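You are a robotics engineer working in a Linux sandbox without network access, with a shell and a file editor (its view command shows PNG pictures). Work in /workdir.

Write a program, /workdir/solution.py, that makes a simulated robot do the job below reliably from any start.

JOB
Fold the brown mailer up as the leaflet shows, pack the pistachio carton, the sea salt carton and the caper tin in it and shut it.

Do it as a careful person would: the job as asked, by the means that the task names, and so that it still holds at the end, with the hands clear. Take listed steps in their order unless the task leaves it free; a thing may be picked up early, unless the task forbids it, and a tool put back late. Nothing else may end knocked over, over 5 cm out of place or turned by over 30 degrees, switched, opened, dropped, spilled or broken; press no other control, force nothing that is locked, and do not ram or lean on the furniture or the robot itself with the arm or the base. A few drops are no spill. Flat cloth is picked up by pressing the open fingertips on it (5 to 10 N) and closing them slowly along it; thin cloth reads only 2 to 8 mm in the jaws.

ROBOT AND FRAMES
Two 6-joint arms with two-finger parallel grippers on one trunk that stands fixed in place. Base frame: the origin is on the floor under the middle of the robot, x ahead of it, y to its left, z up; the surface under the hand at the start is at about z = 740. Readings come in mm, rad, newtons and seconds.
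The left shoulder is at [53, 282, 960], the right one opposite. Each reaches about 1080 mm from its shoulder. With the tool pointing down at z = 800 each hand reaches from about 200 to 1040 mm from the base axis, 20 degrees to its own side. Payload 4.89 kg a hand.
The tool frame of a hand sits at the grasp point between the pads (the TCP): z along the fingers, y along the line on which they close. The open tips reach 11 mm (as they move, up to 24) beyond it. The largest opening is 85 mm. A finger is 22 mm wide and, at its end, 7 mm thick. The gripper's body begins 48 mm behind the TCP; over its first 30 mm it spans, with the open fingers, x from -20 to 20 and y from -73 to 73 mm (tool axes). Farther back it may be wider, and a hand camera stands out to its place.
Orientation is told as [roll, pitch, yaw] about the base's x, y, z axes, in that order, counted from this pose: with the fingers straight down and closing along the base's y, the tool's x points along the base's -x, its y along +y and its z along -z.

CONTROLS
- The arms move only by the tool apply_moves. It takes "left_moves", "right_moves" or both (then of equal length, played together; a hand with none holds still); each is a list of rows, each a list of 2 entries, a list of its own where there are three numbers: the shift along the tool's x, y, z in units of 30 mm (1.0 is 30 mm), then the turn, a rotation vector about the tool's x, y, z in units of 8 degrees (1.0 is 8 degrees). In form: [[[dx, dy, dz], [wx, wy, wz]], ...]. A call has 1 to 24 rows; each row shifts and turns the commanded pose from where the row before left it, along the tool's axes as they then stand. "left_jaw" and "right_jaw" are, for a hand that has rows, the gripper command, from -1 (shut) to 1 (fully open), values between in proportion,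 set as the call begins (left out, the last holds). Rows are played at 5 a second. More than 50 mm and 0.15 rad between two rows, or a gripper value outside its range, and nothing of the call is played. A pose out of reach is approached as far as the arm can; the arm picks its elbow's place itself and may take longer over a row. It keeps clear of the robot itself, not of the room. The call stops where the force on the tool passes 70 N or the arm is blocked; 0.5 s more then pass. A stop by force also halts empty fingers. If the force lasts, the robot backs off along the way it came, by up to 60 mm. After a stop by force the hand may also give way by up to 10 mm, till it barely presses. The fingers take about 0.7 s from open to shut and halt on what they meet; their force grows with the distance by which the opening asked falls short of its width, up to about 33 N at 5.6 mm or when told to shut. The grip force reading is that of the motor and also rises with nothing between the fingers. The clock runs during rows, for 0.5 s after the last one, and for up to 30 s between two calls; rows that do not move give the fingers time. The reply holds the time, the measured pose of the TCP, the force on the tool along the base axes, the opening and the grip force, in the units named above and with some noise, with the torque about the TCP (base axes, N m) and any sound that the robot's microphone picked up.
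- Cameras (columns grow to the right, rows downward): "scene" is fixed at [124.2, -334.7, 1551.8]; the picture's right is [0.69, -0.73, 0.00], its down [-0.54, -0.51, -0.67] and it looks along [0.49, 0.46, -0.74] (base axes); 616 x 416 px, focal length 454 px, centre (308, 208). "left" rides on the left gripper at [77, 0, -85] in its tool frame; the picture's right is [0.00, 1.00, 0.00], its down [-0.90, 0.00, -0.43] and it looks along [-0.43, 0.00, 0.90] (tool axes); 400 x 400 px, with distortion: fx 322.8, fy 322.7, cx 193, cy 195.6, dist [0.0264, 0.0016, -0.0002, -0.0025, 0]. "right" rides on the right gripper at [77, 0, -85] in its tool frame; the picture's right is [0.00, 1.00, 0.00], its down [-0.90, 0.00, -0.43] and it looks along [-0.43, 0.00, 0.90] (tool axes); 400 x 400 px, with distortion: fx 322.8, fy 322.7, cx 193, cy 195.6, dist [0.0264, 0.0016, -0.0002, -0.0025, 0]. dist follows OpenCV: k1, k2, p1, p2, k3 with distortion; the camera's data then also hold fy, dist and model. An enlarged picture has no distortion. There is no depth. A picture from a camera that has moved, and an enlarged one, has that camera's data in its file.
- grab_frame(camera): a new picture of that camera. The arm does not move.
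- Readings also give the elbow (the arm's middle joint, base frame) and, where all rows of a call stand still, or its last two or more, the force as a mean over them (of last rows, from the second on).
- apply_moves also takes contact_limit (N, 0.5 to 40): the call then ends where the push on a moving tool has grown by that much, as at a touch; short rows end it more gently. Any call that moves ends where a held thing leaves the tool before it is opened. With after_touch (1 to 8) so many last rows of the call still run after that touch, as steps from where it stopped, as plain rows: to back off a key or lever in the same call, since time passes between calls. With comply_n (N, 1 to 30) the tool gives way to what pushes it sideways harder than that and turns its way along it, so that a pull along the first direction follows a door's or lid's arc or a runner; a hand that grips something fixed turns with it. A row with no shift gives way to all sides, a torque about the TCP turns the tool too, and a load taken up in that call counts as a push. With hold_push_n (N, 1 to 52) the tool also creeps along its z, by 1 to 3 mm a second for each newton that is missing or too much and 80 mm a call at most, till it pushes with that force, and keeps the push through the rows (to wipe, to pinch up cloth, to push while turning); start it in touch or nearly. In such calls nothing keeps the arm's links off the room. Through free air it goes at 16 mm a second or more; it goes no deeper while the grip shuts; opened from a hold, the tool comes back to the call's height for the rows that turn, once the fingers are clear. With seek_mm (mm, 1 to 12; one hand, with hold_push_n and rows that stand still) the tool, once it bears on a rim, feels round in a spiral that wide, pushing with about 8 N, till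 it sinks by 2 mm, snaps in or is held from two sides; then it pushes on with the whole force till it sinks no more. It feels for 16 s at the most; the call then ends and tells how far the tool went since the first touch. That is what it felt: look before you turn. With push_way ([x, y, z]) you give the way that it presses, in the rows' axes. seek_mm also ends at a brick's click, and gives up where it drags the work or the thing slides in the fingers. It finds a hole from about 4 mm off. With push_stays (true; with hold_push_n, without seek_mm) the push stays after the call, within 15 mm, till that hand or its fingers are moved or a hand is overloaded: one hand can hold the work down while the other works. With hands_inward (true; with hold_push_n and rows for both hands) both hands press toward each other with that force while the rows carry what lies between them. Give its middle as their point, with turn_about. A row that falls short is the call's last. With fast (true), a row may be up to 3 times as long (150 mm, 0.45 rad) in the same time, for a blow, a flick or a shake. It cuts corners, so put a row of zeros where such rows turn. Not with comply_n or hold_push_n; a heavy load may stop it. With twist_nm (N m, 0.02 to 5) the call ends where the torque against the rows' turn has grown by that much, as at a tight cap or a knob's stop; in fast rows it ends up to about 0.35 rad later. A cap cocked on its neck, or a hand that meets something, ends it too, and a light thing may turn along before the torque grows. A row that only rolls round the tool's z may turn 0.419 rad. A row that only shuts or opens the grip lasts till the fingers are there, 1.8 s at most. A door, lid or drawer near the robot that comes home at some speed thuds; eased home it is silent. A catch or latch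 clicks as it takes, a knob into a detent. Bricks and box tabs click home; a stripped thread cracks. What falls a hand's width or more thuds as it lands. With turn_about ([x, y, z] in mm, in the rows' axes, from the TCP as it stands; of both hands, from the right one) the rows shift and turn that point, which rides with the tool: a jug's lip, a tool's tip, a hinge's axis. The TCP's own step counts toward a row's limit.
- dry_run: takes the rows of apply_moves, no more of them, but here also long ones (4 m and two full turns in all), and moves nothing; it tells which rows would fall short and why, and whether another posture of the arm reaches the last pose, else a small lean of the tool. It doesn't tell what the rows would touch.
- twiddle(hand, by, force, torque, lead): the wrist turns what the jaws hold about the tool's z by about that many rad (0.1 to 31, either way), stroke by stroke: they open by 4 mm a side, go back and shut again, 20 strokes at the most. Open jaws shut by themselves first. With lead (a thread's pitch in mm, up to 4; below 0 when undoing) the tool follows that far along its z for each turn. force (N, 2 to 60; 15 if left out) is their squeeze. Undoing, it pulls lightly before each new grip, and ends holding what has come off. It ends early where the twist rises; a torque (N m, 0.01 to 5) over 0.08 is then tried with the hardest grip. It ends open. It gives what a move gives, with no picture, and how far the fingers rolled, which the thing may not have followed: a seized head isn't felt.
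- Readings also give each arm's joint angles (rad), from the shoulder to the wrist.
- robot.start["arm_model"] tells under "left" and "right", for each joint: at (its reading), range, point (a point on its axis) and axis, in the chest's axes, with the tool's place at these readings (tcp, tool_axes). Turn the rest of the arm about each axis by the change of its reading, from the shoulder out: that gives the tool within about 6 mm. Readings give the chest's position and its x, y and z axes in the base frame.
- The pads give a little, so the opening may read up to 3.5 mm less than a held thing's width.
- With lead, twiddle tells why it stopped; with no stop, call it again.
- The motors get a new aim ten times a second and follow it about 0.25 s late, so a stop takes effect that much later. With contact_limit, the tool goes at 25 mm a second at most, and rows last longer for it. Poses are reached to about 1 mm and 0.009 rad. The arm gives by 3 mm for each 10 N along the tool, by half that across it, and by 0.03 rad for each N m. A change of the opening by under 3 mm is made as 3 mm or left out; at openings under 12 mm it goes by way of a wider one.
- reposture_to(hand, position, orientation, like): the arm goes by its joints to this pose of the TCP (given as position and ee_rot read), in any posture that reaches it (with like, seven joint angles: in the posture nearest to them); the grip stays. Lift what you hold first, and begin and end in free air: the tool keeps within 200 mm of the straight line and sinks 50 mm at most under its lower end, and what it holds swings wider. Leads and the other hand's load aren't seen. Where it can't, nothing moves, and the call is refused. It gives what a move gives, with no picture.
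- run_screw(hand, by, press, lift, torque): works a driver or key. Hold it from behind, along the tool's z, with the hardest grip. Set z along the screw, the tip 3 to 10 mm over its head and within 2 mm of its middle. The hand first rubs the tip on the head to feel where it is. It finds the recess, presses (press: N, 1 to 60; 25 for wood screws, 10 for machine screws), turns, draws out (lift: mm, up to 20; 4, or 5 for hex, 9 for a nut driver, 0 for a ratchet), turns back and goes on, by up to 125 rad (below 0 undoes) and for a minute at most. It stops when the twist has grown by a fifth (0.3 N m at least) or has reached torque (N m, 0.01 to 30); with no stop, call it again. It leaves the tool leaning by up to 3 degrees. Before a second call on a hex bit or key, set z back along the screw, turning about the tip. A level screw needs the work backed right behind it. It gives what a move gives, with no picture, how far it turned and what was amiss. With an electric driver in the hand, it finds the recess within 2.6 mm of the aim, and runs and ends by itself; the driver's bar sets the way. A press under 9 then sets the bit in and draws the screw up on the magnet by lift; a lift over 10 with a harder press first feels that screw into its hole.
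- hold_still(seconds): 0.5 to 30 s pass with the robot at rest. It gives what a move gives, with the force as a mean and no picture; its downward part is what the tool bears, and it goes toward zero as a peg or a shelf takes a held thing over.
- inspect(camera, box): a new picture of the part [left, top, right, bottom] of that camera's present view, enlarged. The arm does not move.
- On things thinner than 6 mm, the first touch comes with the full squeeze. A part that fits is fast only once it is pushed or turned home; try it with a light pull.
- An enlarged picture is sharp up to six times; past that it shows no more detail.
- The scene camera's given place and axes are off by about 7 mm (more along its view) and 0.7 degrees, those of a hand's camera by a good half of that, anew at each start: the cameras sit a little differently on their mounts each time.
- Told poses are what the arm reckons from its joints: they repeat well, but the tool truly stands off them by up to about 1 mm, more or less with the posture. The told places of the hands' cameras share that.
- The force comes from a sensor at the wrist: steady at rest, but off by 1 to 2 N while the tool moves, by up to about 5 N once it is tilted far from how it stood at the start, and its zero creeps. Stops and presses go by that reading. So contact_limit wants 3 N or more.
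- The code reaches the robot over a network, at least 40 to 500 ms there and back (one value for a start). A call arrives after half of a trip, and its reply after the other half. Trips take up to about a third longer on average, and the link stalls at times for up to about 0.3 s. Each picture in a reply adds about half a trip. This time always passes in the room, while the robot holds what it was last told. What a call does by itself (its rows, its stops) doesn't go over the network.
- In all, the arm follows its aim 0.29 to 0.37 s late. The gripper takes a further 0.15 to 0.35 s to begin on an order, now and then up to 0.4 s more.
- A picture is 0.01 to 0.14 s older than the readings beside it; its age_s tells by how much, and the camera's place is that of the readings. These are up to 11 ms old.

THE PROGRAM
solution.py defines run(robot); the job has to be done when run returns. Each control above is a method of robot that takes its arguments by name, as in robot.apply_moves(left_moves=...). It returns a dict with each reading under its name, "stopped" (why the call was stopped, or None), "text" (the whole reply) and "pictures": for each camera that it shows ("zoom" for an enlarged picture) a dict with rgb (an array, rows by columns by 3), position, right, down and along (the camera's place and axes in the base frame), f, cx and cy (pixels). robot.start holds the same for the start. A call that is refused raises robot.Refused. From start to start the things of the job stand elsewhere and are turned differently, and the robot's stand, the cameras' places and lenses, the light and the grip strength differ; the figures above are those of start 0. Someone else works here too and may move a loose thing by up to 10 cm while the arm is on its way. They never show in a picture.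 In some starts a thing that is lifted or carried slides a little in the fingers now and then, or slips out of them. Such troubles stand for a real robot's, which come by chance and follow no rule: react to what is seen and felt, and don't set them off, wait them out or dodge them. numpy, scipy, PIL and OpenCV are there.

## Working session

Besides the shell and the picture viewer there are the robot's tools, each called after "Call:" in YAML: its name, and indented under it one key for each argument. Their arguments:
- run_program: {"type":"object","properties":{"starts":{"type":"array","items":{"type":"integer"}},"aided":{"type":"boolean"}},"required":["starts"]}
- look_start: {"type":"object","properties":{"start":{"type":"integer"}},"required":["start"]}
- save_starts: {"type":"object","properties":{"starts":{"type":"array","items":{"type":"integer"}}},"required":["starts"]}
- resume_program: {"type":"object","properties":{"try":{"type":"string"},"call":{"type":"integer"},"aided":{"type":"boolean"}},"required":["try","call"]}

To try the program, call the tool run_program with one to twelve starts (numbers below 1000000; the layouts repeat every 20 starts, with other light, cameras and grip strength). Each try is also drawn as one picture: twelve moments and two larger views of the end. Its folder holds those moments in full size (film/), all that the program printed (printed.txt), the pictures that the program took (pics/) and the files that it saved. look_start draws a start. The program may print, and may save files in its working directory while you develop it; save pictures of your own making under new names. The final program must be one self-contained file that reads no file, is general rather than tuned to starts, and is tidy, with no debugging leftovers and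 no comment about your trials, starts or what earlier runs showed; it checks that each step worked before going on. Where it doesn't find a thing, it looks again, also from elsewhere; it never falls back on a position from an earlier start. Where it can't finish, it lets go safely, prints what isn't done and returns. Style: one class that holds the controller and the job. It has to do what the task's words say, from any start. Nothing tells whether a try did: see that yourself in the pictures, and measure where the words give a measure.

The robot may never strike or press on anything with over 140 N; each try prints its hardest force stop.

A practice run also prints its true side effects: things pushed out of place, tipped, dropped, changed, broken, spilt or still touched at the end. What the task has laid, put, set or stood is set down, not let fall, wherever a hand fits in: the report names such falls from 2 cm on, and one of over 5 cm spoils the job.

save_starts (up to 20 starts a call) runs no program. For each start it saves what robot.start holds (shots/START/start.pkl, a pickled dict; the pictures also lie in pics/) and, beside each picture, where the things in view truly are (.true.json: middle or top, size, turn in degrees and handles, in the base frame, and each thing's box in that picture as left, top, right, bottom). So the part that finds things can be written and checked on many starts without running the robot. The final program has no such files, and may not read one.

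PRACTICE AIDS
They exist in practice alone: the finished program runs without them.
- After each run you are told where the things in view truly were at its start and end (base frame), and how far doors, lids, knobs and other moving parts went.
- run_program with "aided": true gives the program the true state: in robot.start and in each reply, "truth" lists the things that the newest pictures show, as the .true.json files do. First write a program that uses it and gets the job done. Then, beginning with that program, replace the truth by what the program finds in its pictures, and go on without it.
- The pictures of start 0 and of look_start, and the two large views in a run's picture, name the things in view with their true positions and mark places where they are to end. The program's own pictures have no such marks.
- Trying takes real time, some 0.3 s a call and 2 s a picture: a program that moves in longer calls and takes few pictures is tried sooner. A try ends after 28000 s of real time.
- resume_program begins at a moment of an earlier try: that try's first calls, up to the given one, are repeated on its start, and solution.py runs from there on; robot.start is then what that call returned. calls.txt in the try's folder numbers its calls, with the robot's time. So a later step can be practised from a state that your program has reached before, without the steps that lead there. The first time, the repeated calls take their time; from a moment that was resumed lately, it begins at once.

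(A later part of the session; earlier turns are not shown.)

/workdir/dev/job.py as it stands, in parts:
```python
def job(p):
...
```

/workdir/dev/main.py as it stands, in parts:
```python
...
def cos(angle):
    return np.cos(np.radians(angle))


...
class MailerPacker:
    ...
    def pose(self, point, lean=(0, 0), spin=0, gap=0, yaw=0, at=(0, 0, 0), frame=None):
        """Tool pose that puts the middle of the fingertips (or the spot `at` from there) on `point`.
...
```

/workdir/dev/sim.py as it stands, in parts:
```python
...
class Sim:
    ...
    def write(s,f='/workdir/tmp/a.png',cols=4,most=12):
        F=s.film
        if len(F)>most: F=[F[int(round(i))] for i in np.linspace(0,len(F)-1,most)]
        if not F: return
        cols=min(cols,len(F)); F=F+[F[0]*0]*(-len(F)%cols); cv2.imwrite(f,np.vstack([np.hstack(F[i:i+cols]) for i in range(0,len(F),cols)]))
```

```bash
cd /workdir && cat dev/main.py
```

```text
"""Folds a flat mailer, packs three goods into it and shuts it.

Lengths are in mm and angles in degrees. The mailer's frame lies on the table under the middle of its
floor: X runs to the right along the front wall, Y toward the lid, Z up.
"""
import cv2
import numpy as np
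from scipy.spatial.transform import Rotation

HANDS = ("left", "right")
SIDE = {"left": -1, "right": 1}
OTHER = {"left": "right", "right": "left"}
TABLE = 740.0
CARD = 2.6


def sin(angle):
    return np.sin(np.radians(angle))


def cos(angle):
    return np.cos(np.radians(angle))


def shift(x=0.0, y=0.0, z=0.0):
    pose = np.eye(4)
    pose[:3, 3] = x, y, z
    return pose


def turn(x=0.0, y=0.0, z=0.0):
    pose = np.eye(4)
    pose[:3, :3] = cv2.Rodrigues(np.radians([x, y, z]).astype(float))[0]
    return pose


def step_between(a, b):
    """Shift and rotation vector that lead from pose a to pose b, in a's axes."""
    d = np.linalg.solve(a, b)
    return d[:3, 3], Rotation.from_matrix(d[:3, :3]).as_rotvec(degrees=True)


def carry(pose, points):
    return np.asarray(points, float) @ pose[:3, :3].T + pose[:3, 3]


def heading(pose):
    return np.degrees(np.arctan2(pose[1, 0], pose[0, 0]))


def wrap(angle, period=360):
    return (angle + period / 2) % period - period / 2


class Setback(Exception):
    """A step did not go as planned."""


class MailerPacker:
    def __init__(self, robot):
        self.robot = robot
        self.state = robot.start
        self.aim = {hand: self.measured(hand) for hand in HANDS}
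        self.gap = {hand: 85.0 for hand in HANDS}
        self.frame = None

    # ---------------------------------------------------------------- moving

    def measured(self, hand):
        pose = shift(*self.state[hand + "_position"])
        pose[:3, :3] = Rotation.from_euler("xyz", self.state[hand + "_ee_rot"]).as_matrix()
        return pose @ turn(y=180)

    def force(self, hand):
        """Force on the tool in the mailer's axes."""
        return np.array(self.state[hand + "_wrist_force"]) @ self.frame[:3, :3]

    @staticmethod
    def tip_reach(gap):
        """How far the fingertips stand out beyond the TCP."""
        return np.sqrt(57.15 ** 2 - (gap / 2 - 5.5) ** 2) - 32.9

    def pose(self, point, lean=(0, 0), spin=0, gap=0, yaw=0, at=(0, 0, 0), frame=None):
        """Tool pose that puts the middle of the fingertips (or the spot `at` from there) on `point`.

        The upright gripper closes along X with its camera toward -Y. It is spun about its own axis, then
        its top is leant toward `lean`, then it is yawed about the vertical.
        """
        frame = self.frame if frame is None else frame
        return (frame @ shift(*point) @ turn(z=yaw) @ turn(-lean[1], lean[0]) @ shift(*-np.array(at, float))
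                @ shift(z=self.tip_reach(gap)) @ turn(z=spin + 90) @ turn(y=180))

    def touch(self, point, normal, lean=(0, 0), spin=0, frame=None):
        """Tool pose in which the shut fingertips bear on a face at `point`."""
        normal = np.array(normal, float)
        local = normal @ (turn(-lean[1], lean[0]) @ turn(z=spin))[:3, :3]
        across, along = abs(local[0]), abs(local[1])
        clear = max(6 * across + 11 * along, 12.5 * across + 8 * along - 9 * local[2])
        return self.pose(point + clear * normal, lean, spin, frame=frame)

    def move(self, paths, gaps=None, speed=40, swing=7.5, pause=0):
        """Leads the hands through their poses in step; a hand without any keeps its place and its push."""
        gaps = gaps or {}
        paths = {hand: np.reshape(paths.get(hand, self.aim[hand]), (-1, 4, 4)) for hand in HANDS}
        rows, last = [], dict(self.aim)
        for i in range(max(map(len, paths.values()))):
            goal = {hand: path[min(i, len(path) - 1)] for hand, path in paths.items()}
            steps = {hand: step_between(last[hand], goal[hand]) for hand in HANDS}
            count = int(max(max(np.linalg.norm(d) / speed, np.linalg.norm(w) / swing)
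                            for d, w in steps.values())) + 1
            for share in np.arange(1, count + 1) / count:
                rows.append({hand: last[hand] @ shift(*d * share) @ turn(*w * share)
                             for hand, (d, w) in steps.items()})
            last = goal
        rows += [last] * pause
        self.gap.update(gaps)
        jaws = {hand + "_jaw": gap / 42.5 - 1 for hand, gap in gaps.items()}
        while rows:
            rows = rows[self.play(rows[:24], jaws):]
            jaws = jaws if self.state["stopped"] else {}

    def play(self, rows, jaws):
        """Plays rows of poses and tells how many of them are done with."""
        moves = {}
        for hand in HANDS:
            poses = [self.aim[hand]] + [row[hand] for row in rows]
            steps = map(step_between, poses, poses[1:])
            moves[hand + "_moves"] = [[(d / 30).tolist(), (w / 8).tolist()] for d, w in steps]
        self.state = self.robot.apply_moves(**moves, **jaws)
        why = self.state["stopped"] or ("out of reach" if "out of reach" in self.state["text"] else None)
        if why is None:
            self.aim = dict(rows[-1])
            return len(rows)
        self.aim = {hand: self.measured(hand) for hand in HANDS}
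        if "left the tool" not in why:
            raise Setback(why)
        done = int(why.split("row")[1].split()[0]) if "row" in why else len(rows)
        self.move(rows[done - 1])
        return done

    def wait(self, seconds):
        self.state = self.robot.hold_still(seconds=seconds)

    def raised(self, hand, height):
        pose = self.aim[hand].copy()
        pose[2, 3] = max(pose[2, 3], TABLE + height)
        return pose

    def travel(self, goals, gaps=None, height=125):
        """Goes up to `height`, across, and down to the goals."""
        paths = {}
        for hand, goal in goals.items():
            over = shift(z=max(0, TABLE + height - goal[2, 3])) @ goal
            paths[hand] = [self.raised(hand, height), over, goal]
        self.move(paths, gaps)

    def pin(self, hand, newtons):
        """Presses the card down with fingers that hover 4 mm over it."""
        self.move({hand: shift(z=-4 - 0.4 * newtons) @ self.aim[hand]}, speed=5)

    def hover(self, x, y, lean=(0, 0), spin=0):
        return self.touch((x, y, CARD + 4), (0, 0, 1), lean, spin)

    # ---------------------------------------------------------------- folding

    def slide(self, frames, notches):
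        """Leads the flat blank through `frames` between two fingers that stand in opposite notches."""
        spin = -90 * round((heading(frames[len(frames) // 2]) + 90) / 90)
        half = np.array((7, 11) if spin % 180 == 0 else (11, 7))

        def poses(frame, z, slack):
            return {hand: self.pose((*(corner + (half + slack) * out), z), spin=spin, frame=frame)
                    for hand, (corner, out) in notches.items()}

        self.travel(poses(self.frame, 8, 6), dict.fromkeys(HANDS, 0), height=70)
        self.move(poses(self.frame, -2.5, 6), speed=5)
        way = [poses(frame, -2.5, 2.5) for frame in [self.frame] + frames]
        self.move({hand: [row[hand] for row in way] for hand in HANDS}, speed=25)
        self.frame = frames[-1]
        way = [poses(self.frame, 0, 8), poses(self.frame, 30, 8)]
        self.move({hand: [row[hand] for row in way] for hand in HANDS})

    def pry(self, hand, frame, hinge, length, gap, spin, push, lean=38):
        """Gets both fingers under the flap that lies toward -Y of `frame`; returns the flap's angle.

        One finger lifts the edge by friction, and the other, still on the table, takes it over.
        """
        half, edge = gap / 2 + 3, -hinge - length

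        def finger(which, y, z, roll, yaw):
            return self.pose((which * half, y, z), (roll, 0), spin, gap, yaw, (which * half, 11, 0), frame)

        def under(angle, depth, tilt, roll, yaw, more):
            point = (-half, -hinge - length * cos(angle) + more, length * sin(angle))
            return self.pose(point, (roll, -tilt), spin, gap, yaw, (-half, 11, depth), frame)

        lift = 10
        roll, start = -np.degrees((lift - 1) / (2 * half)), np.degrees(lift / length)
        inset = edge + push + length * (1 - cos(start))
        self.move({hand: [finger(1, edge - 7, 3, 1.5, 4), finger(1, edge - 7, -1.5, 1.5, 4),
                          finger(1, edge + push, -1.2, 1.5, 4)]}, speed=4, pause=1)
        self.note("pushed")
        self.move({hand: [finger(1, inset, lift, roll, 4), finger(1, inset, lift, roll, 0),
                          finger(-1, inset, 1, roll, -4)]}, speed=3, swing=2)
        self.note("swapped")
        rise = np.degrees(np.arcsin(np.array([14, 23, 32]) / length))
        self.move({hand: [under(rise[0], 9, 12, roll * 0.6, -4, push), under(rise[1], 10, 28, 0, -3, push * 0.7),
                          under(rise[2], 15, lean, 0, 0, 0)]}, speed=6, swing=4)
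        return rise[2]

    def pry_start(self, frame, reach, gap, spin):
        return self.pose((0, -reach - 20, 8), (0, 0), spin, gap, frame=frame)

    def wall_push(self, frame, hinge, angle, radius, lean, gap, spin):
        """Pose in which both fingertips bear on the outside of a wall that opens toward -Y of `frame`."""
        point = (0, -hinge - radius * cos(angle) - CARD / 2 * sin(angle),
                 radius * sin(angle) + CARD / 2 * (1 - cos(angle)))
        return self.pose(point, (0, -lean), spin, gap, at=(0, 11, 0), frame=frame)

    def fold_back_wall(self):
        frame = self.frame @ turn(z=180)
        self.travel({"left": self.pry_start(frame, 318.5, 85, 180), "right": self.hover(160, 0, (36, 0))},
                    {"left": 85, "right": 0})
        self.pin("right", 35)
        self.pry("left", frame, 64, 254.5, 85, 180, 2.0, 35)
        self.note("pried")
        way = [self.pose((0, -64 - 254 * cos(a), 254 * sin(a)), (0, -35), 180, 85, at=(0, 11, 18), frame=frame)
               for a in range(10, 56, 3)]
        way += [self.wall_push(frame, 64, a, 232, 35, 85, 180) for a in range(60, 141, 4)]
        self.move({"left": way})
        self.note("over")
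        self.move({"left": [self.wall_push(frame, 64, a, 232, 35, 85, 180) for a in range(130, 59, -10)]})
        self.note("rest")
        self.move({"left": [self.wall_push(frame, 64, 52, 130, 55, 85, 180),
                            self.wall_push(frame, 64, 45, 60, 62, 85, 180)]})
        way = self.overfold("left", frame, 180, (62, 18))
        self.move({"left": way[:1:-1] + [self.wall_push(frame, 64, 62, 130, 50, 85, 180),
                                         self.wall_push(frame, 64, 66, 290, 25, 85, 180)]})

    def overfold(self, hand, frame, spin, leans):
        """Presses a wall far over and holds it there, so that it springs back to upright."""
        angles = np.r_[40:141:10, 146, 151, 155]
        way = [self.wall_push(frame, 64, a, np.interp(a, (130, 155), (53, 51)), np.interp(a, (75, 150), leans), 85, spin)
               for a in angles]
        self.move({hand: way})
        self.note("over")
        self.wait(25)
        self.note("held")
        return way

    def fold_front_wall(self):
        frame = self.frame
        self.travel({"right": self.pry_start(frame, 132.3, 85, 0), "left": self.hover(20, 35, (0, 25))},
                    {"right": 85, "left": 0})
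        self.pin("left", 45)
        self.pry("right", frame, 64, 68.3, 85, 0, 4.0)
        self.note("pried")
        way = self.overfold("right", frame, 0, (38, 25))
        self.move({"right": way[:1:-1]})

    def relocate(self, goal):
        """Takes the mailer by its front wall and slides it to `goal`."""
        def grip(frame, z):
            return self.pose((35, -64, z), spin=90, frame=frame)
        self.travel({"right": grip(self.frame, 90)}, {"right": 45})
        self.move({"right": grip(self.frame, 38)})
        self.move({}, {"right": 0}, pause=2)
        d, w = step_between(self.frame, goal)
        self.move({"right": [grip(self.frame @ shift(*d * s) @ turn(*w * s), 38) for s in np.linspace(0, 1, 10)[1:]]})
        self.frame = goal
        self.move({}, {"right": 45}, pause=2)
        self.move({"right": grip(goal, 100)})

    def fold_ear(self, hand, end):
        """Sweeps an ear in; `end` is -1 at the front wall and 1 at the back wall."""
        side = SIDE[hand]

        def push(angle):
            z = np.interp(angle, (10, 80, 160), (8, 20, 14))
            wall = 64 + z * cos(86)
            point = np.array([side * (99.9 + 47 * cos(angle)), end * (wall - 47 * sin(angle)), z])
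            normal = np.array([side * sin(angle), end * cos(angle), 0])
            marks = (0, 45, 90, 160)
            outward, behind = ((48, 46, 35, 15), (8, 0, -5, -20)) if end > 0 else ((20, 28, 35, 15), (15, 8, 0, -10))
            lean = (side * np.interp(angle, marks, outward), end * np.interp(angle, marks, behind))
            return self.touch(point + normal * CARD / 2, normal, lean)

        beside = [self.pose((side * 190, end * y, 35), (side * (46 if end > 0 else 20), 0)) for y in (30, 95)]
        self.move({hand: beside + [push(-25)] + [push(a) for a in range(0, 166, 15)]})
        self.note("ear over")
        self.move({hand: [push(a) for a in range(150, 59, -30)] + [self.pose((side * 170, 0, 60), (side * 35, 0))]})

    def fold_ears(self, hand):
        side, other = SIDE[hand], OTHER[hand]
        self.travel({other: self.pose((-side * 195, 0, CARD + 4), spin=-side * 90, gap=85),
                     hand: self.pose((side * 220, -60, 110), (side * 20, 0))}, {other: 85, hand: 0})
        self.pin(other, 25)
        for end in (-1, 1):
            self.fold_ear(hand, end)

    def hold_floor(self, hand):
        return self.hover(SIDE[hand] * 12, -4, (SIDE[hand] * 33, 0), SIDE[hand] * 90)

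    def raise_side(self, hand):
        side, other = SIDE[hand], OTHER[hand]
        frame = self.frame @ turn(z=side * 90)
        self.travel({hand: self.pry_start(frame, 248, 62, 0), other: self.hold_floor(other)}, {hand: 62, other: 0})
        self.pin(other, 40)
        self.pry(hand, frame, 103.3, 144.7, 62, 0, 2.5)
        self.note("pried")
        way = [self.pose((0, -103.3 - 144.7 * cos(a), 144.7 * sin(a)), (0, -38), 0, 62, at=(0, 11, 20), frame=frame)
               for a in range(20, 51, 6)]
        angles = np.arange(56, 93, 6)
        radii = np.interp(angles, (56, 86), (120, 58))
        way += [self.wall_push(frame, 103.3, a, r, 38, 62, 0) for a, r in zip(angles, radii)]
        self.move({hand: way})
        self.note("up")
        self.move({hand: way[:-9:-1] + [self.pose((0, -260, 60), (0, -38), 0, 62, frame=frame)]})

    def roll_side(self, hand):
        """One finger rolls the inner wall over the ears while the other backs the outer wall."""
        side = SIDE[hand]

        def finger(which, x, z, lean, gap):
            return self.pose((side * x, 0, z), (side * lean, 0), gap=gap, at=(side * which * gap / 2, 0, 0))

        gap = 50
        self.move({hand: finger(-1, 250, 65, 50, gap)}, {hand: gap})
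        way = [finger(-1, 103.3 + 120 * cos(a) + 5 * sin(a), 120 * sin(a), 50, gap) for a in range(36, 91, 9)]
        self.move({hand: way})
        self.note("up")
        for x, z, lean in ((122, 82, 50), (107, 76, 50), (106, 70, 35), (106, 62, 15), (106, 50, 3), (106, 30, 0)):
            self.move({hand: finger(1, x, z, lean, gap)}, speed=10)
            self.note("roll")
        for gap, z in ((34, 26), (22, 22), (12, 20)):
            self.move({hand: finger(1, 104.6, z, 0, gap)}, {hand: gap}, pause=1)
            self.note("close")
        self.move({hand: finger(1, 104.6, 20, 0, 9)}, {hand: 0}, pause=3)
        self.note("shut")
        self.move({}, {hand: 30}, pause=2)
        self.move({hand: self.raised(hand, 125)})

    def note(self, tag):
        pass
```

```bash
cd /workdir && cat dev/aid.py dev/job.py dev/loc.py dev/lj.py dev/out.sh
```

```text
np.set_printoptions(precision=1,suppress=True,linewidth=200)
PIV={'back wall':(0,64),'front wall':(0,-64),'left outer wall':(-103.3,0),'right outer wall':(103.3,0)}
FLAT={'back wall':(0,98),'lid':(0,194.5),'front wall':(0,-98),'tuck flap':(0,287.3)}; ROOT={'lid':'back wall','tuck flap':'back wall'}
for sn,sg in(('left',-1),('right',1)):
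    for n,(x,y,r) in {'back ear':(128.7,96.8,'back wall'),'front ear':(128.7,-96.8,'front wall'),'outer wall':(137.4,0,0),'wall top':(174.8,0,0),'inner wall':(211.6,0,0),'lid wing':(117.3,195.3,'back wall')}.items():
        FLAT[sn+' '+n]=(sg*x,y); ROOT[sn+' '+n]=r or sn+' outer wall'
class Spy:
    def __init__(s,r): s.r=r; s.start=r.start; s.Refused=r.Refused; s.n=0; s.cur={}; s.upd(r.start)
    def upd(s,r):
        if r.get('truth'): s.cur={t['name'].replace('brown mailer','').strip():t for t in r['truth']}
        for ln in r['text'].split('\n'):
            if any(k in ln for k in('reach','sound','heard','stopped','click')): print('  !!',s.n,ln[:170])
        return r
    def __getattr__(s,n):
        def f(**k): s.n+=1; return s.upd(getattr(s.r,n)(**k))
        return f
    def frame(s):
        c=s.cur; A=[0j]; B=[complex(*c['']['centre'][:2])]
        for n,p in PIV.items():
            if n in c: A.append(complex(*p)); B.append(complex(*c[n]['pivot'][:2]))
        for n,p in FLAT.items():
            r=ROOT.get(n,n)
            if n in c and r in c and abs(c[r]['now'])<2 and abs(c[n]['now'])<2: A.append(complex(*p)); B.append(complex(*c[n]['centre'][:2]))
        A=np.array(A);B=np.array(B); a=np.angle(np.sum((B-B.mean())*np.conj(A-A.mean()))); o=B.mean()-A.mean()*np.exp(1j*a)
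        return shift(o.real,o.imag,740)@turn(z=np.degrees(a))
class Noted(MailerPacker):
    old={}; oldm=None
    def note(s,tag):
        c=s.robot.cur; ab=lambda n:''.join(w[0] for w in n.split()) if n!='lid' else n; o=''
        if '' in c:
            m=(*c['']['centre'],c['']['yaw'],c['']['tilt'])
            if m!=s.oldm: o+=' M='+','.join(f'{v:.0f}' for v in m); s.oldm=m
        for n,t in sorted(c.items()):
            if 'now' in t and abs(t['now']-s.old.get(n,0))>1: o+=f" {ab(n)}={t['now']:.0f}"; s.old[n]=t['now']
        F=[','.join(f'{v:.0f}' for v in s.force(h)) for h in HANDS] if s.frame is not None else ''
        print(f"#{s.robot.n} t={s.state['time_s']:.0f} {tag}{o} F",*F)
    def snap(s,z=50,r=130):
        c=s.robot.start['pictures'].get('scene') or s.scene()
        P=carry(s.frame,(0,0,z))-c['position']; d=P@c['along']; u=c['cx']+c['f']*(P@c['right'])/d; v=c['cy']+c['f']*(P@c['down'])/d; k=c['f']*r*1.6/d
        s.robot.inspect(camera='scene',box=[int(max(0,u-k)),int(max(0,v-k*.75)),int(min(616,u+k)),int(min(416,v+k*.75))])
    def scene(s):
        if not hasattr(s,'sc'): s.sc=s.robot.grab_frame(camera='scene')['pictures']['scene']
        return s.sc
class Aided(Noted):
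    def locate(s): s.frame=s.robot.frame(); s.angles={n:t['now'] for n,t in s.robot.cur.items() if 'now' in t}
def run(robot):
    try: job(Aided(Spy(robot)))
    except Exception:
        import traceback; print(traceback.format_exc()[-900:])
    print(' '*3000)
def job(p):
    p.locate()
    d,w=step_between(p.frame,shift(440,320,740)@turn(z=-35)); p.slide([p.frame@shift(*d*u)@turn(*w*u) for u in np.linspace(0,1,15)[1:]],{'left':((-87.7,252),(-1,1)),'right':((160.7,-65.5),(1,-1))}); p.note('slid'); p.locate()
    p.fold_front_wall(); p.note('front'); p.locate()
    p.fold_back_wall(); p.note('back'); p.locate()
    p.move({'left':[p.pose((-100,250,280),gap=85),p.pose((560,620,1000),frame=np.eye(4),spin=-90)]})
    p.relocate(shift(560,320,740)@turn(z=-95)); p.note('moved'); p.locate()
    for h in('right','left'): p.fold_ears(h); p.note('ears'); p.locate()
    p.raise_side('left'); p.note('raised'); p.locate(); p.roll_side('left'); p.note('rolled'); p.snap()
import sys,os,pickle,numpy as np
sys.path.insert(0,'/workdir/dev'); np.set_printoptions(precision=1,suppress=True,linewidth=200)
from sim import *
import main; from main import *
class L(MailerPacker):
    def locate(s):
        M,a,g=s.robot.truth(); s.frame=shift(M[0,3],M[1,3],740)@turn(z=heading(M)); s.angles=a; s.goods=g
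    def note(s,t): s.robot.report(t)
    def keep(s,n): pickle.dump((s.robot.save(),s.aim,s.gap),open(f'/workdir/tmp/{n}.pkl','wb'))
def make(n=None,**k):
    r=Sim(**k); p=L(r)
    if n: b,p.aim,p.gap=pickle.load(open(f'/workdir/tmp/{n}.pkl','rb')); r.load(b); p.state=r.start; r.near={}; r.touch={}
    p.locate(); return r,p
import sys; sys.path.insert(0,'/workdir/dev')
from loc import *
exec(open('/workdir/dev/job.py').read())
r,p=make(mp=(512,212,-92.5),leaf=(940,290,-90),board=(577,-252,31)); p.snap=lambda *a,**k:0; job(p); p.keep('end')
cd /workdir; R=$(ls -d runs/* | tail -1); date +%T; grep -v '^ *$' $R/printed.txt | grep -v -E '^(left_|right_|chest)'; python3 dev/mont.py tmp/a.png ${1:-3} ${2:-520} $(ls $R/pics/*.png | grep -v /000_ | grep -E "${3:-.}")
```

```bash
cd /workdir && cat dev/sim.py
```

```text
"""Rough local stand-in for the robot, built from measurements; only for designing motions."""
import numpy as np, mujoco, pickle, cv2, copy
from scipy.spatial.transform import Rotation as Rot
DOWN=np.diag([-1.,1.,-1.]); T=2.6
ARM=pickle.load(open('/workdir/shots/0/start.pkl','rb'))['arm_model']; CH=np.array([0,0,960.])
def rv(a,q): return cv2.Rodrigues(np.array(a,float)*q)[0]
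def fk(h,q):
    m=ARM[h]; R=np.eye(3); t=np.zeros(3); P=[];A=[]
    for i in range(7):
        p=np.array(m['point'][i])+CH; a=np.array(m['axis'][i]); P.append(R@p+t); A.append(R@a)
        if i!=2:
            Q=rv(a,q[i]-m['at'][i]); t=R@(p-Q@p)+t; R=R@Q
    return R@(np.array(m['tcp'])+CH)+t,R@np.array(m['tool_axes']).T,np.array(P),np.array(A)
def ik(h,q,p,R):
    q=q.copy()
    for it in range(30):
        p0,R0,P,A=fk(h,q); e=np.r_[(p-p0)/300,cv2.Rodrigues(R@R0.T)[0].ravel()]
        J=np.vstack([np.cross(A,p0-P).T/300,A.T])
        if np.abs(e).max()<3e-4: break
        d=J.T@np.linalg.solve(J@J.T+1e-4*np.eye(6),e); q+=d/max(1,np.abs(d).max()/.3)
    return q,np.abs(e).max()
def caps(h,q):
    p,R,P,A=fk(h,q); n=P[1]-P[0]; n/=np.linalg.norm(n); z=R[:,2]
    el=P[3]+n*((P[1]-P[3])@n); w=(P[6]-(P[6]-P[5])@z*z); u=(w-P[5])/np.linalg.norm(w-P[5])
    return [('base',P[0]-[0,0,100],P[0]+[0,0,20],62),('sho',P[1]-100*n,P[1]+20*n,62),('up',P[1],el,52),('elb',el+10*n,el-110*n,57),('fore',P[3],P[4],42),
            ('w1',P[4]-25*n,P[4]+120*n,43),('w2',P[5]-20*u,P[5]+105*u,43),('w3',w-25*z,w+70*z,43)]
def mir(poly): return [(-x,y) for x,y in poly[::-1]]
def sym(poly): return poly+mir(poly)
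def panels():
    L=[('',None,None,None,sym([(103,-63.7),(103,63.7)]),0),
       ('front wall','',(0,-64),(-1,0),sym([(101.2,-132.3),(101.2,-64.3)]),200),
       ('back wall','',(0,64),(1,0),sym([(101.2,64.3),(101.2,132.3)]),200),
       ('lid','back wall',(0,132),(1,0),sym([(93,132.3),(93,257)]),184),
       ('tuck flap','lid',(0,256.5),(1,0),sym([(87.7,257),(87.7,299),(82,311.5),(74.5,317),(66,318.5)]),175)]
    for n,s in(('left',-1),('right',1)):
        f=(lambda p:p) if s>0 else mir
        ear=[(100.2,67.3),(157,67.3),(160.7,71),(160.7,114),(136,127.8),(100.2,130)]
        L+=[(n+' back ear','back wall',(s*99.9,98),(0,-s),f(ear),63),(n+' front ear','front wall',(s*99.9,-98),(0,-s),f([(x,-y) for x,y in ear]),63),
            (n+' lid wing','lid',(s*91.8,193),(0,-s),f([(92.1,135.3),(102.5,136.5),(114,141),(123,147.7),(133,158.5),(142.5,171.5),(151.3,186.5),(151.3,228.5),(92.1,250)]),115),
            (n+' outer wall','',(s*103.3,0),(0,-s),f([(103.6,-64),(171.2,-65.5),(171.2,65.5),(103.6,64)]),128),
            (n+' wall top',n+' outer wall',(s*171.2,0),(0,-s),f([(171.3,-61.3),(177.9,-61.3),(177.9,61.3),(171.3,61.3)]),122),
            (n+' inner wall',n+' wall top',(s*178,0),(0,-s),f([(178.1,-61.3),(244.2,-58),(244.2,58),(178.1,61.3)]),122)]
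    return L
def S(v,k=1e-3): return ' '.join(f'{x*k:.6g}' for x in np.ravel(v))
def reach(g): return -32.9+np.sqrt(57.15**2-(g/2-5.5)**2)
GOODS={'pistachio carton':((95,50,22),.05),'sea salt carton':((75,45,20),.04),'caper tin':((52,52,20),.035)}
def build(mp,board,leaf,mu):
    L=panels(); assets=''
    def body(n):
        nonlocal assets
        _,par,piv,ax,poly,ln=[l for l in L if l[0]==n][0]; nm='m_'+n.replace(' ','_')
        assets+=f'<mesh name="{nm}" vertex="{S([(x,y,z) for x,y in poly for z in(-T/2,T/2)])}"/>'
        s=f'<body name="{nm}" '+(f'pos="{S([mp[0],mp[1],740+T/2])}" euler="0 0 {mp[2]}" gravcomp=".97"><freejoint name="{nm}"/><inertial pos="0 0 0" mass=".4" diaginertia=".002 .002 .003"/>' if par is None else f'><joint name="{nm}" pos="{S([*piv,0])}" axis="{ax[0]} {ax[1]} 0" damping="{ln*2e-5}" armature="2e-5" frictionloss="{ln*2e-5}" '+('range="-120 178"' if 'top' not in n else 'range="-120 178"')+'/>')
        lo,hi=np.min(poly,0),np.max(poly,0); ty=f'type="box" pos="{S([*(lo+hi)/2,0])}" size="{S([*(hi-lo)/2,T/2])}"' if len(poly)==4 and 'inner' not in n else f'type="mesh" mesh="{nm}"'
        s+=f'<geom name="{nm}" {ty} density="180" friction="{mu[0]}" rgba=".8 .62 .38 1"/>'
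        if 'inner' in n:
            for y in(-34,34): s+=f'<geom name="{nm}_tab{y}" type="box" pos="{S([(1 if "right" in n else -1)*245,y,0])}" size=".003 .013 .0013" contype="0" conaffinity="2" density="180" rgba=".6 .45 .3 1"/>'
        return s+''.join(body(l[0]) for l in L if l[1]==n)+'</body>'
    w=body(''); eq=''; act=''
    def hull(name,pts,hx): 
        nonlocal assets
        assets+=f'<mesh name="{name}" vertex="{S([(x,y,z) for y,z in pts for x in(-hx,hx)])}"/>'; return f'type="mesh" mesh="{name}"'
    for h in('left','right'):
        G=lambda n,s,f=mu[2]:f'<geom name="{h}_{n}" {s} mass="0" contype="2" conaffinity="1" priority="1" friction="{f}" rgba="{".3 .3 .5" if h=="left" else ".5 .3 .3"} 1"/>'
        B=lambda p,z:f'type="box" pos="{S(p)}" size="{S(z)}"'
        s=f'<body name="{h}" gravcomp="1"><freejoint name="{h}"/><inertial pos="0 0 0" mass="1" diaginertia=".009 .009 .009"/>'
        s+=G('palm',hull(h+'palm',[(-17,-48),(17,-48),(40,-80),(-40,-80),(-38,-104),(38,-104)],19))+G('cyl',f'type="cylinder" pos="0 0 -.15" size=".0385 .047"')
        s+=G('block',B([-43,0,-102],[13,22,19]))+G('cam',B([81,0,-100],[13,14,13])+' euler="0 -25.6 0"')+G('stalk','type="capsule" fromto=".036 0 -.122 .072 0 -.106" size=".006"')
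        for k in(-1,1):
            f='a' if k<0 else 'b'
            s+=f'<body name="{h}{f}" gravcomp="1"><inertial pos="0 0 0" mass=".08" diaginertia="1e-5 1e-5 1e-5"/><joint name="{h}{f}" type="slide" axis="0 {k} 0" damping="150" armature="1"/><joint name="{h}{f}z" type="slide" axis="0 0 1" damping="400" armature="3"/>'
            s+=G('pad'+f,hull(h+f+'p',[(0,-13.5),(0,23.7),(k*.3,24),(k*4,24),(k*4,-13.5)],10.6),mu[1])+G('tip'+f,hull(h+f+'t',[(k*.5,-13.5),(k*.5,23.8),(k*4.3,23.8),(k*7,21),(k*7,-13.5)],11))
            s+=G('back'+f,hull(h+f+'b',[(k*5,17),(k*11,17),(k*12.5,14),(k*12.5,-15),(k*5,-15)],8))+G('knuck'+f,hull(h+f+'k',[(k*1,-14),(k*13,-14),(k*29,-20),(k*33,-26),(k*28,-32),(k*2,-26)],13.5))+'</body>'
            s+=G('link'+f,B([0,0,0],[15,7,33]))+G('inl'+f,B([0,0,0],[19,6,28]))
            act+=f'<position name="{h}{f}" joint="{h}{f}" kp="11800" forcerange="-33 33"/><position name="{h}{f}z" joint="{h}{f}z" kp="40000"/>'
        w+=s+f'</body><body name="{h}m" mocap="true"/>'
        eq+=f'<weld body1="{h}m" body2="{h}" relpose="0 0 0 1 0 0 0" solref="-1350 -130" solimp=".5 .5 .001" torquescale="2"/><joint joint1="{h}a" joint2="{h}b" solref=".004 1"/>'
        for n,a,b,r in caps(h,np.array(ARM[h]['at'])):
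            w+=f'<body name="{h}A{n}" mocap="true"><geom name="{h}_{n}" type="capsule" size="{r/1e3} {np.linalg.norm(a-b)/2e3}" contype="0" conaffinity="0" rgba=".55 .7 .85 1"/></body>'
    c,s_=np.cos(np.radians(board[2])),np.sin(np.radians(board[2]))
    for (n,(sz,ms)),o in zip(GOODS.items(),(-80,0,85)):
        g=f'type="cylinder" size=".026 .01" rgba=".9 .8 .2 1"' if 'tin' in n else f'type="box" size="{S(sz,5e-4)}" rgba="{".3 .7 .2" if "pist" in n else ".2 .4 .8"} 1"'
        w+=f'<body name="{n}" pos="{S([board[0]-s_*o,board[1]+c*o,748+sz[2]/2])}" euler="0 0 {board[2]}"><freejoint/><geom name="{n}" {g} mass="{ms}" friction="{mu[0]}"/></body>'
    return f'''<mujoco><option timestep=".002" integrator="implicitfast" cone="elliptic" impratio="10"><flag multiccd="enable"/></option><default><geom solref=".006 1" solimp=".97 .995 .001"/></default><asset>{assets}</asset><worldbody>
    <geom name="table" type="plane" pos=".62 0 .74" size=".41 .9 .01" friction="{mu[0]}" rgba=".9 .9 .9 1"/><geom name="beam" type="box" pos=".06 0 .765" size=".1 .56 .032" rgba=".3 .3 .3 1"/>
    <geom name="board" type="box" pos="{S([board[0],board[1],744])}" euler="0 0 {board[2]}" size=".07 .13 .004" rgba=".7 .2 .2 1" friction=".4"/>
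    <body pos="{S([leaf[0],leaf[1],740])}" euler="0 0 {leaf[2]}"><geom name="leaflet" type="box" pos="0 -.02 .133" euler="-30 0 0" size=".21 .003 .153" rgba="1 1 .9 1"/></body>
    {w}</worldbody><equality>{eq}</equality><actuator>{act}</actuator></mujoco>'''
class Sim:
    class Refused(Exception): pass
    def __init__(s,mp=(430,280,-90),board=(524,-150,-117),leaf=(860,270,-95),mu=(.39,.65,.42),stiff=1.,keep=.585,seed=0,noise=.5):
        s.m=m=mujoco.MjModel.from_xml_string(build(mp,board,leaf,mu)); s.d=d=mujoco.MjData(m); s.keep=keep; s.stiff=stiff; s.noise=noise
        L=[l for l in panels() if l[1] is not None]; s.names=[l[0] for l in L]; s.len=np.array([l[5] for l in L])
        s.j=np.array([m.joint('m_'+n.replace(' ','_')).id for n in s.names]); s.qa=m.jnt_qposadr[s.j]
        s.st=st=dict(rest=np.zeros(len(L)),mx=np.zeros(len(L)),q={},cmd={},jaw={},jt={},lock={'left':0,'right':0},calls=0,off={},rng=np.random.default_rng(seed),extra=0.)
        for h in('left','right'):
            st['q'][h]=np.array(ARM[h]['at']); p,R,_,_=fk(h,st['q'][h]); R=DOWN.copy(); st['cmd'][h]=(p,R); st['jaw'][h]=st['jt'][h]=85.; st['off'][h]=np.zeros(3)
            d.joint(h).qpos=np.r_[p/1e3,Rot.from_matrix(R).as_quat(scalar_first=True)]; s.setm(h,p,R); s.setjaw(h)
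            for f in 'ab': d.joint(h+f).qpos=.0425; d.joint(h+f+'z').qpos=(reach(85)-24)/1e3
        s.gn=[m.geom(i).name for i in range(m.ngeom)]; s.near={}; s.touch={}; s.film=[]; s.filming=0; s.fmax={'left':0,'right':0}; s.rows=0
        ids=lambda h,ns:[m.geom(h+'_'+n).id for n in ns]
        hand=['palm','cyl','block','cam','linka','linkb','knucka','knuckb','tipa','tipb']; arm=['fore','w1','w2','w3']; s.pairs=[]
        for a in ids('left',hand+arm+['up','sho','elb']):
            for b in ids('right',hand+arm+['up','elb']): s.pairs.append(('LR',a,b))
        for h in('left','right'):
            for a in ids(h,['cyl','block','cam','w1','w2','w3','linka','linkb']):
                for b in ids(h,['base','sho','up'])+[m.geom('beam').id]: s.pairs.append((h[0]+'body',a,b))
                for b in ['table','leaflet']+list(GOODS): s.pairs.append((h[0]+b[:5],a,m.geom(b).id))
            for a in ids(h,['cam','block','cyl']): s.pairs.append((h[0]+'self',a,m.geom(h+'_fore').id))
            for a in ids(h,arm+['cam','block','cyl']):
                for b in range(m.ngeom):
                    if s.gn[b].startswith('m_'): s.pairs.append((h[0]+'card',a,b))
        m.bvh_aabb[:,3:]+=.25
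        s.advance(.2); s.arms(); s.start=s.reply()
    def save(s): return pickle.dumps((s.st,s.d.qpos,s.d.qvel,s.d.ctrl,s.d.mocap_pos,s.d.mocap_quat,s.d.time))
    def load(s,b):
        s.st,s.d.qpos[:],s.d.qvel[:],s.d.ctrl[:],s.d.mocap_pos[:],s.d.mocap_quat[:],s.d.time=pickle.loads(b)
        for h in('left','right'): s.setjaw(h)
        s.advance(.05); s.start=s.reply()
    def setm(s,h,p,R):
        i=s.m.body(h+'m').mocapid[0]; s.d.mocap_pos[i]=p/1e3; q=np.zeros(4); mujoco.mju_mat2Quat(q,np.ascontiguousarray(R).ravel()); s.d.mocap_quat[i]=q
    def setjaw(s,h):
        g=s.st['jaw'][h]; ga=max(g,s.gap(h)) if s.d.time else g; dz=reach(max(ga,0))-24
        for f,k in(('a',-1),('b',1)):
            s.d.actuator(h+f).ctrl=g/2e3; s.d.actuator(h+f+'z').ctrl=dz/1e3; u=max(ga,0)/85
            for n,a,b in(('link',(ga/2+25,-25+dz),(55+14*u-8*u*u,-63-23*u)),('inl',(ga/2+7.5,-19+dz),(13,-76))):
                G=s.m.geom(h+'_'+n+f); G.pos=[0,k*(a[0]+b[0])/2e3,(a[1]+b[1])/2e3]; an=-k*np.arctan2(a[0]-b[0],a[1]-b[1]); G.quat=[np.cos(an/2),np.sin(an/2),0,0]; s.m.geom_sameframe[G.id]=0
        s.m.opt.disableflags|=int(mujoco.mjtDisableBit.mjDSBL_MIDPHASE)
    def gap(s,h): return float(s.d.joint(h+'a').qpos[0]+s.d.joint(h+'b').qpos[0])*1e3
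    def crease(s,dt):
        st=s.st; th=np.degrees(s.d.qpos[s.qa]); st['mx']=mx=np.maximum(st['mx'],np.abs(th)); band=12.8+(1-s.keep)*np.maximum(mx-12.8,0)
        r=np.clip(st['rest'],th-band,th+band); e=th-r; r+=np.sign(e)*np.maximum(np.abs(e)-.8*band,0)*dt/16; st['rest']=r
        k=s.stiff*s.len/200*(.18+.09*np.exp(-np.maximum(mx-13,0)/30))/np.radians(band); r=r.copy()
        for h,sg in(('left',-1),('right',1)):
            if not st['lock'][h]:
                b=s.d.body(f'm_{h}_inner_wall'); B=s.d.body('m_'); p=B.xmat.reshape(3,3).T@(b.xpos+b.xmat.reshape(3,3)@[sg*.2465,0,0]-B.xpos)*1e3
                if abs(sg*p[0]-97.3)<1.8 and p[2]<2: st['lock'][h]=1; print('   click',h)
            else:
                for n in(' outer wall',' wall top',' inner wall'): i=s.names.index(h+n); k[i]=5; r[i]=90
        s.m.jnt_stiffness[s.j]=k; s.m.qpos_spring[s.qa]=np.radians(r)
    def advance(s,t,paths=None):
        n=int(round(t/.01)); st=s.st
        for i in range(n):
            for h in('left','right'):
                if paths and h in paths:
                    p,R,q,w=paths[h]; u=(i+1)/n; s.setm(h,p+(q-p)*u,R@rv(w,u))
                if st['jaw'][h]!=st['jt'][h]: st['jaw'][h]+=np.clip(st['jt'][h]-st['jaw'][h],-1.2,1.2); s.setjaw(h)
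            s.crease(.01); mujoco.mj_step(s.m,s.d,5)
    def force(s,h):
        F=np.zeros(3); f=np.zeros(6)
        for i,c in enumerate(s.d.contact):
            a,b=s.gn[c.geom1],s.gn[c.geom2]
            for x,y,sg in((a,b,-1),(b,a,1)):
                if x.startswith(h+'_'):
                    mujoco.mj_contactForce(s.m,s.d,i,f); F+=sg*c.frame.reshape(3,3).T@f[:3]
                    if f[0]>.05: k=x[0]+'.'+x.split('_')[1].rstrip('ab')+'>'+y.replace('m_','').replace('left','L').replace('right','R'); s.touch[k]=max(s.touch.get(k,0),f[0])
        return F
    def pull(s,h): return (s.d.body(h).xpos-s.d.body(h+'m').xpos)*1e3/.38
    def arms(s):
        for h in('left','right'):
            q0=s.st['q'][h]; q,e=ik(h,q0,*s.st['cmd'][h]); s.st['q'][h]=q; lo,hi=np.array(ARM[h]['range']).T; mg=np.minimum(q-lo,hi-q); mg[2]=9
            for k,v,w in((h[0]+'lim',np.degrees(mg.min()),f'j{mg.argmin()}'),(h[0]+'sing',np.degrees(np.arcsin(abs(np.sin(q[5])))),''),(h[0]+'IK',-e*300 if e>1e-3 else 99,'')):
                if v<s.near.get(k,(1e9,))[0]: s.near[k]=(v,w,s.st['calls'])
            for n,a,b,r in caps(h,q):
                i=s.m.body(h+'A'+n).mocapid[0]; s.d.mocap_pos[i]=(a+b)/2e3; Q=np.zeros(4); mujoco.mju_quatZ2Vec(Q,b-a); s.d.mocap_quat[i]=Q
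            s.force(h); s.fmax[h]=max(s.fmax[h],np.linalg.norm(s.force(h)))
        mujoco.mj_kinematics(s.m,s.d)
        for k,a,b in s.pairs:
            if s.m.geom_rbound[b] and np.linalg.norm(s.d.geom_xpos[a]-s.d.geom_xpos[b])>s.m.geom_rbound[a]+s.m.geom_rbound[b]+.06: continue
            v=mujoco.mj_geomDistance(s.m,s.d,a,b,.06,None)*1e3
            if v<s.near.get(k,(1e9,))[0] and v!=0: s.near[k]=(v,s.gn[a].split('_')[-1]+'/'+s.gn[b].split('_',1)[-1],s.st['calls'])
    def apply_moves(s,left_moves=None,right_moves=None,left_jaw=None,right_jaw=None,fast=False):
        st=s.st; st['calls']+=1; mv={h:r for h,r in(('left',left_moves),('right',right_moves)) if r}; n=len(next(iter(mv.values()))); assert n<=24
        for h,j in(('left',left_jaw),('right',right_jaw)):
            if j is not None: assert -1<=j<=1 and h in mv; st['jt'][h]=(j+1)*42.5 if j>-1 else (-3. if s.gap(h)>-9 else 0)
        for i in range(n):
            paths={}
            for h,rows in mv.items():
                p,R=st['cmd'][h]; dp=np.array(rows[i][0])*30; w=np.radians(np.array(rows[i][1])*8); k=3 if fast else 1
                assert np.linalg.norm(dp)<=50*k and np.linalg.norm(w)<=.15*k
                st['cmd'][h]=(p+R@dp,R@rv(w,1)); o=st['off'][h]
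                if np.linalg.norm(dp)>1: st['off'][h]=.9*o+.44*s.noise*st['rng'].normal(size=3)*[1,1,.5]
                paths[h]=(p+o,R,p+R@dp+st['off'][h],w)
            s.advance(.2,paths); s.arms(); s.rows+=1
            if s.filming and s.rows%s.filming==0: s.shot()
        s.advance(.4); st['extra']+=.6; return s.reply()
    def hold_still(s,seconds):
        s.st['calls']+=1; s.advance(.3); s.st['extra']+=seconds+.3
        for i in range(int(seconds*4)): s.crease(.25)
        return s.reply()
    def truth(s):
        def X(b): b=s.d.body(b); M=np.eye(4); M[:3,:3]=b.xmat.reshape(3,3); M[:3,3]=b.xpos*1e3; return M
        return X('m_'),dict(zip(s.names,np.degrees(s.d.qpos[s.qa]))),{n:X(n) for n in GOODS}
    def reply(s):
        r={'stopped':None,'text':'','time_s':round(s.d.time+s.st['extra'],1),'pictures':{},'arm_model':ARM,'chest position':CH.tolist(),'chest axes':np.eye(3).tolist()}
        for h in('left','right'):
            b=s.d.body(h); r[h+'_position']=(b.xpos*1e3).tolist(); r[h+'_ee_rot']=Rot.from_matrix(b.xmat.reshape(3,3)@DOWN).as_euler('xyz').tolist()
            r[h+'_wrist_force']=s.pull(h).tolist(); r[h+'_finger_gap']=max(0,s.gap(h)); r[h+'_joint angles']=s.st['q'][h].tolist()
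        return r
    def report(s,tag=''):
        M,a,_=s.truth(); e=Rot.from_matrix(M[:3,:3]).as_euler('xyz',degrees=True)
        ab=lambda n:''.join(w[0] for w in n.split()) if n!='lid' else n
        old=getattr(s,'olda',{}); s.olda={n:(v if abs(v-old.get(n,0))>1.5 else old.get(n,0)) for n,v in a.items()}; mm=np.r_[M[:3,3],e]; om=getattr(s,'oldm',mm*0); mv=np.abs(mm-om).max()>.8
        if mv: s.oldm=mm
        lim=lambda k:45 if 'body' in k else 25 if k=='LR' else 12
        print(f"{tag} t={s.reply()['time_s']:.0f} #{s.st['calls']}",f'M={mm}' if mv else '',' '.join(f'{ab(n)}={v:.0f}({x:.0f})' for (n,v),x in zip(a.items(),s.st['mx']) if abs(v-old.get(n,0))>1.5),'Fmax',[round(float(v)) for v in s.fmax.values()],
          ' '.join(f'{k}={v[0]:.0f}[{v[1]}@{v[2]}]' for k,v in sorted(s.near.items()) if v[0]<lim(k)),
          ' '.join(f'{k}:{v:.0f}' for k,v in s.touch.items() if k[2:5] not in('pad','tip','bac'))); s.near={}; s.touch={}; s.fmax={'left':0,'right':0}
    view=((0,0,70),-60,30,330)
    def shot(s,view=None,W=330,H=270,tag=''):
        c,az,el,span=view or s.view; M=s.truth()[0]; yaw=np.arctan2(M[1,0],M[0,0]); Rz=rv([0,0,1],yaw); c=(M[:3,3]+Rz@np.array(c))/1e3; az,el=np.radians([az,el])
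        f=-Rz@np.array([np.cos(az)*np.cos(el),np.sin(az)*np.cos(el),np.sin(el)]); r=np.cross(f,[0,0,1]); r/=np.linalg.norm(r); dn=np.cross(f,r); D=2.5
        u,v=np.meshgrid(np.arange(W)-W/2,np.arange(H)-H/2); k=span/1e3/W/D; V=f+u[...,None]*k*r+v[...,None]*k*dn
        for i,n in enumerate(s.gn): s.m.geom_group[i]=1 if span<800 and (n in('beam','leaflet') or n.split('_')[-1] in('base','sho','up','elb','fore','w1','w2')) else 0
        g=np.zeros(W*H,'i4'); t=np.zeros(W*H); N=np.zeros(W*H*3)
        mujoco.mj_multiRay(s.m,s.d,c-f*D,V.ravel(),np.array([1,0,0,0,0,0],'u1'),1,-1,g,t,N,W*H,10.)
        N=N.reshape(-1,3); l=-f+[0,0,.8]+.5*r; l/=np.linalg.norm(l); im=(s.m.geom_rgba[g,:3]*(.45+.55*np.abs(N@l))[:,None]); im[g<0]=1; im=im.reshape(H,W,3); g=g.reshape(H,W)
        im[1:][g[1:]!=g[:-1]]*=.55; im[:,1:][g[:,1:]!=g[:,:-1]]*=.55; im=np.ascontiguousarray((im[...,::-1]*255).astype('u1'))
        cv2.putText(im,f"{s.st['calls']} {tag}",(3,12),0,.4,(0,0,200)); s.film.append(im)
    def write(s,f='/workdir/tmp/a.png',cols=4,most=12):
        F=s.film
        if len(F)>most: F=[F[int(round(i))] for i in np.linspace(0,len(F)-1,most)]
        if not F: return
        cols=min(cols,len(F)); F=F+[F[0]*0]*(-len(F)%cols); cv2.imwrite(f,np.vstack([np.hstack(F[i:i+cols]) for i in range(0,len(F),cols)]))
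```

```bash
cd /workdir && time python3 dev/lj.py
```

```text
slid t=14 #5 M=[452.4 319.8 741.3   0.    0.  -39. ]  Fmax [39, 23]  
pushed t=22 #8   Fmax [55, 12]  
swapped t=25 #9  fw=7(8) Fmax [55, 12]  
pried t=28 #10  fw=26(26) Fmax [55, 10]  
over t=32 #11  fw=150(150) lfe=-8(8) rfe=-8(8) Fmax [55, 13] LR=21[cam/block@11] 
held t=58 #12   Fmax [0, 0]  
front t=61 #13  fw=91(150) lfe=0(8) rfe=0(8) Fmax [55, 14] LR=21[cam/block@13] 
pushed t=69 #16   Fmax [9, 34]  
swapped t=72 #17  lid=2(2) Fmax [6, 34]  
pried t=75 #18  bw=4(4) lid=4(4) tf=2(2) Fmax [5, 34]  
over t=85 #20 M=[451.5 319.  741.3   0.    0.  -38.6] bw=135(135) lid=6(11) Fmax [2, 34]  
rest t=89 #21  bw=67(135) lid=-0(11) tf=-0(4) Fmax [1, 34]  
over t=95 #23  bw=149(149) lbe=-8(8) rbe=-8(8) Fmax [14, 34] lcard=6[cam/tuck_flap@23] 
held t=120 #24   Fmax [0, 0]  
back t=125 #25  bw=91(149) lbe=0(8) rbe=0(8) Fmax [14, 34]  
moved t=142 #32 M=[558.6 315.5 741.3  -0.    0.  -94.9]  Fmax [0, 34]  
ear over t=153 #35  fw=86(150) lwt=-2(2) liw=2(2) rfe=164(164) Fmax [28, 2]  r.link>R_front_ear:2
ear over t=160 #37 M=[558.4 316.8 741.3   0.    0.  -94.9] fw=91(150) bw=82(149) rbe=161(161) rfe=89(164) rlw=6(24) Fmax [29, 21] rcard=-0[block/right_lid_wing@37] r.link>R_front_ear:14 r.block>R_lid_wing:15 r.inl>R_front_ear:0
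ears t=163 #38  bw=91(149) rbe=87(161) Fmax [29, 1] rcard=1[block/right_lid_wing@38] r.inl>R_front_ear:0
ear over t=174 #41  fw=86(150) lfe=164(164) liw=0(2) rwt=-2(2) riw=2(2) Fmax [2, 28]  l.link>L_front_ear:2
ear over t=181 #43 M=[559.2 315.3 741.3   0.   -0.  -95.1] fw=91(150) bw=81(149) lbe=161(161) lfe=89(164) llw=4(20) lwt=-0(2) Fmax [23, 30] lcard=-0[block/left_lid_wing@43] l.link>L_front_ear:1 l.block>L_lid_wing:14 l.inl>L_front_ear:0
ears t=184 #44  bw=91(149) lbe=87(161) Fmax [1, 29] lcard=1[block/left_lid_wing@44] l.inl>L_front_ear:0
pushed t=194 #47  fw=88(150) rwt=-0(2) riw=-0(2) Fmax [11, 49]  r.link>front_wall:0 r.link>lid:0
swapped t=197 #48  lwt=3(3) liw=3(3) Fmax [12, 49]  r.link>front_wall:0
pried t=200 #49  low=8(8) lwt=5(5) liw=5(5) Fmax [9, 49]  r.link>front_wall:0
up t=204 #50  bw=87(149) lbe=90(161) low=91(91) lwt=0(9) liw=0(8) Fmax [3, 49]  r.link>front_wall:0 l.link>L_lid_wing:0
raised t=207 #51  bw=90(149) lbe=87(161) low=44(91) Fmax [3, 49]  l.link>L_lid_wing:0 r.link>front_wall:0
up t=213 #53  lbe=89(161) low=86(91) lwt=4(9) liw=3(8) Fmax [10, 49]  r.link>front_wall:0
roll t=214 #54  low=91(91) lwt=8(9) liw=7(8) Fmax [2, 49]  r.link>front_wall:0
roll t=216 #55  lwt=22(22) liw=10(12) Fmax [3, 49]  r.link>front_wall:0
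roll t=217 #56  lwt=43(43) Fmax [3, 49] lcard=3[block/left_lid_wing@56] r.link>front_wall:0
roll t=219 #57  lwt=76(76) liw=8(12) Fmax [3, 49] lcard=1[block/left_lid_wing@57] r.link>front_wall:0
roll t=220 #58  lwt=102(102) Fmax [3, 49] lcard=3[block/left_lid_wing@58] r.link>front_wall:0
roll t=222 #59  lwt=104(106) liw=28(28) Fmax [6, 49] lcard=5[block/left_lid_wing@59] r.link>front_wall:0
close t=223 #60  liw=44(44) Fmax [8, 49] lcard=5[block/left_lid_wing@60] r.link>front_wall:0
close t=225 #61  liw=60(60) Fmax [4, 49] lcard=4[block/left_lid_wing@61] r.link>front_wall:0
close t=226 #62  lwt=97(106) liw=79(79) Fmax [7, 49] lcard=4[block/left_lid_wing@62] r.link>front_wall:0
   click left
shut t=228 #63  lwt=91(106) liw=90(92) Fmax [10, 49] lcard=4[block/left_lid_wing@63] r.link>front_wall:0
rolled t=231 #65   Fmax [0, 49] lcard=4[block/left_lid_wing@64] r.link>front_wall:0
real	0m11.821s
user	0m11.936s
sys	0m0.040s
```

View /workdir/start0/pics/000_scene.png

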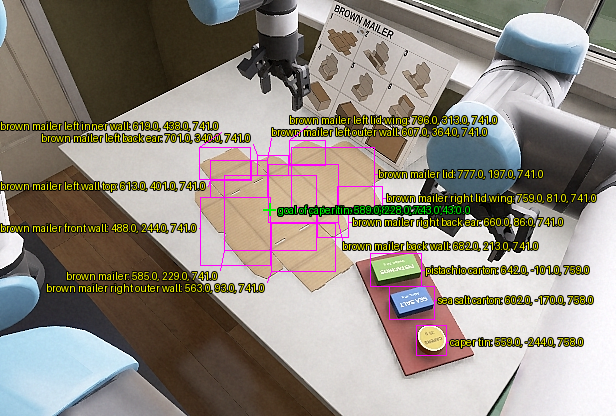

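```bash
cd /workdir && python3 - <<'E'
import re
s=open('dev/main.py').read()
s=s.replace("((48, 46, 35, 15), (8, 0, -5, -20)) if end > 0 else ((20, 28, 35, 15), (15, 8, 0, -10))","((48, 46, 35, 15), (8, -3, -15, -22)) if end > 0 else ((20, 28, 30, 12), (15, 10, 8, -10))")
s=s.replace("for end in (-1, 1):\n            self.fold_ear","for end in (1, -1):\n            self.fold_ear")
s=s.replace("self.pose((side * 220, -60, 110), (side * 20, 0))","self.pose((side * 220, -20, 110), (side * 35, 0))")
s=s.replace("wall = 64 + z * cos(86)","wall = 64 + z * cos(88)")
open('dev/main.py','w').write(s)
s=open('dev/job.py').read()
s=s.replace("(-87.7,252)","(-87.7,257.5)")
open('dev/job.py','w').write(s)
E
python3 dev/lj.py | grep -E '^(slid|ear|moved)'
```

```text
slid t=14 #5 M=[457.5 322.5 741.3   0.    0.  -40.7]  Fmax [40, 28]  
moved t=142 #32 M=[558.5 314.7 741.3  -0.    0.  -94.9]  Fmax [0, 34]  
ear over t=153 #35  bw=84(149) lwt=-2(2) liw=2(2) rbe=163(163) Fmax [28, 2]  
ear over t=160 #37  fw=85(150) bw=91(149) rbe=88(163) rfe=165(165) Fmax [28, 3]  r.link>R_front_ear:3
ears t=163 #38  fw=91(150) rfe=89(165) Fmax [28, 24]  r.link>R_front_ear:28
ear over t=174 #41 M=[557.7 314.7 741.3  -0.   -0.  -94.8] bw=85(149) lbe=162(162) liw=0(2) rwt=-2(2) riw=2(2) Fmax [3, 29]  
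ear over t=182 #43  fw=86(150) bw=91(149) lbe=88(162) lfe=162(162) Fmax [4, 29]  l.link>L_front_ear:4
ears t=184 #44  fw=92(150) lfe=88(162) Fmax [21, 29]  l.link>L_front_ear:23
```

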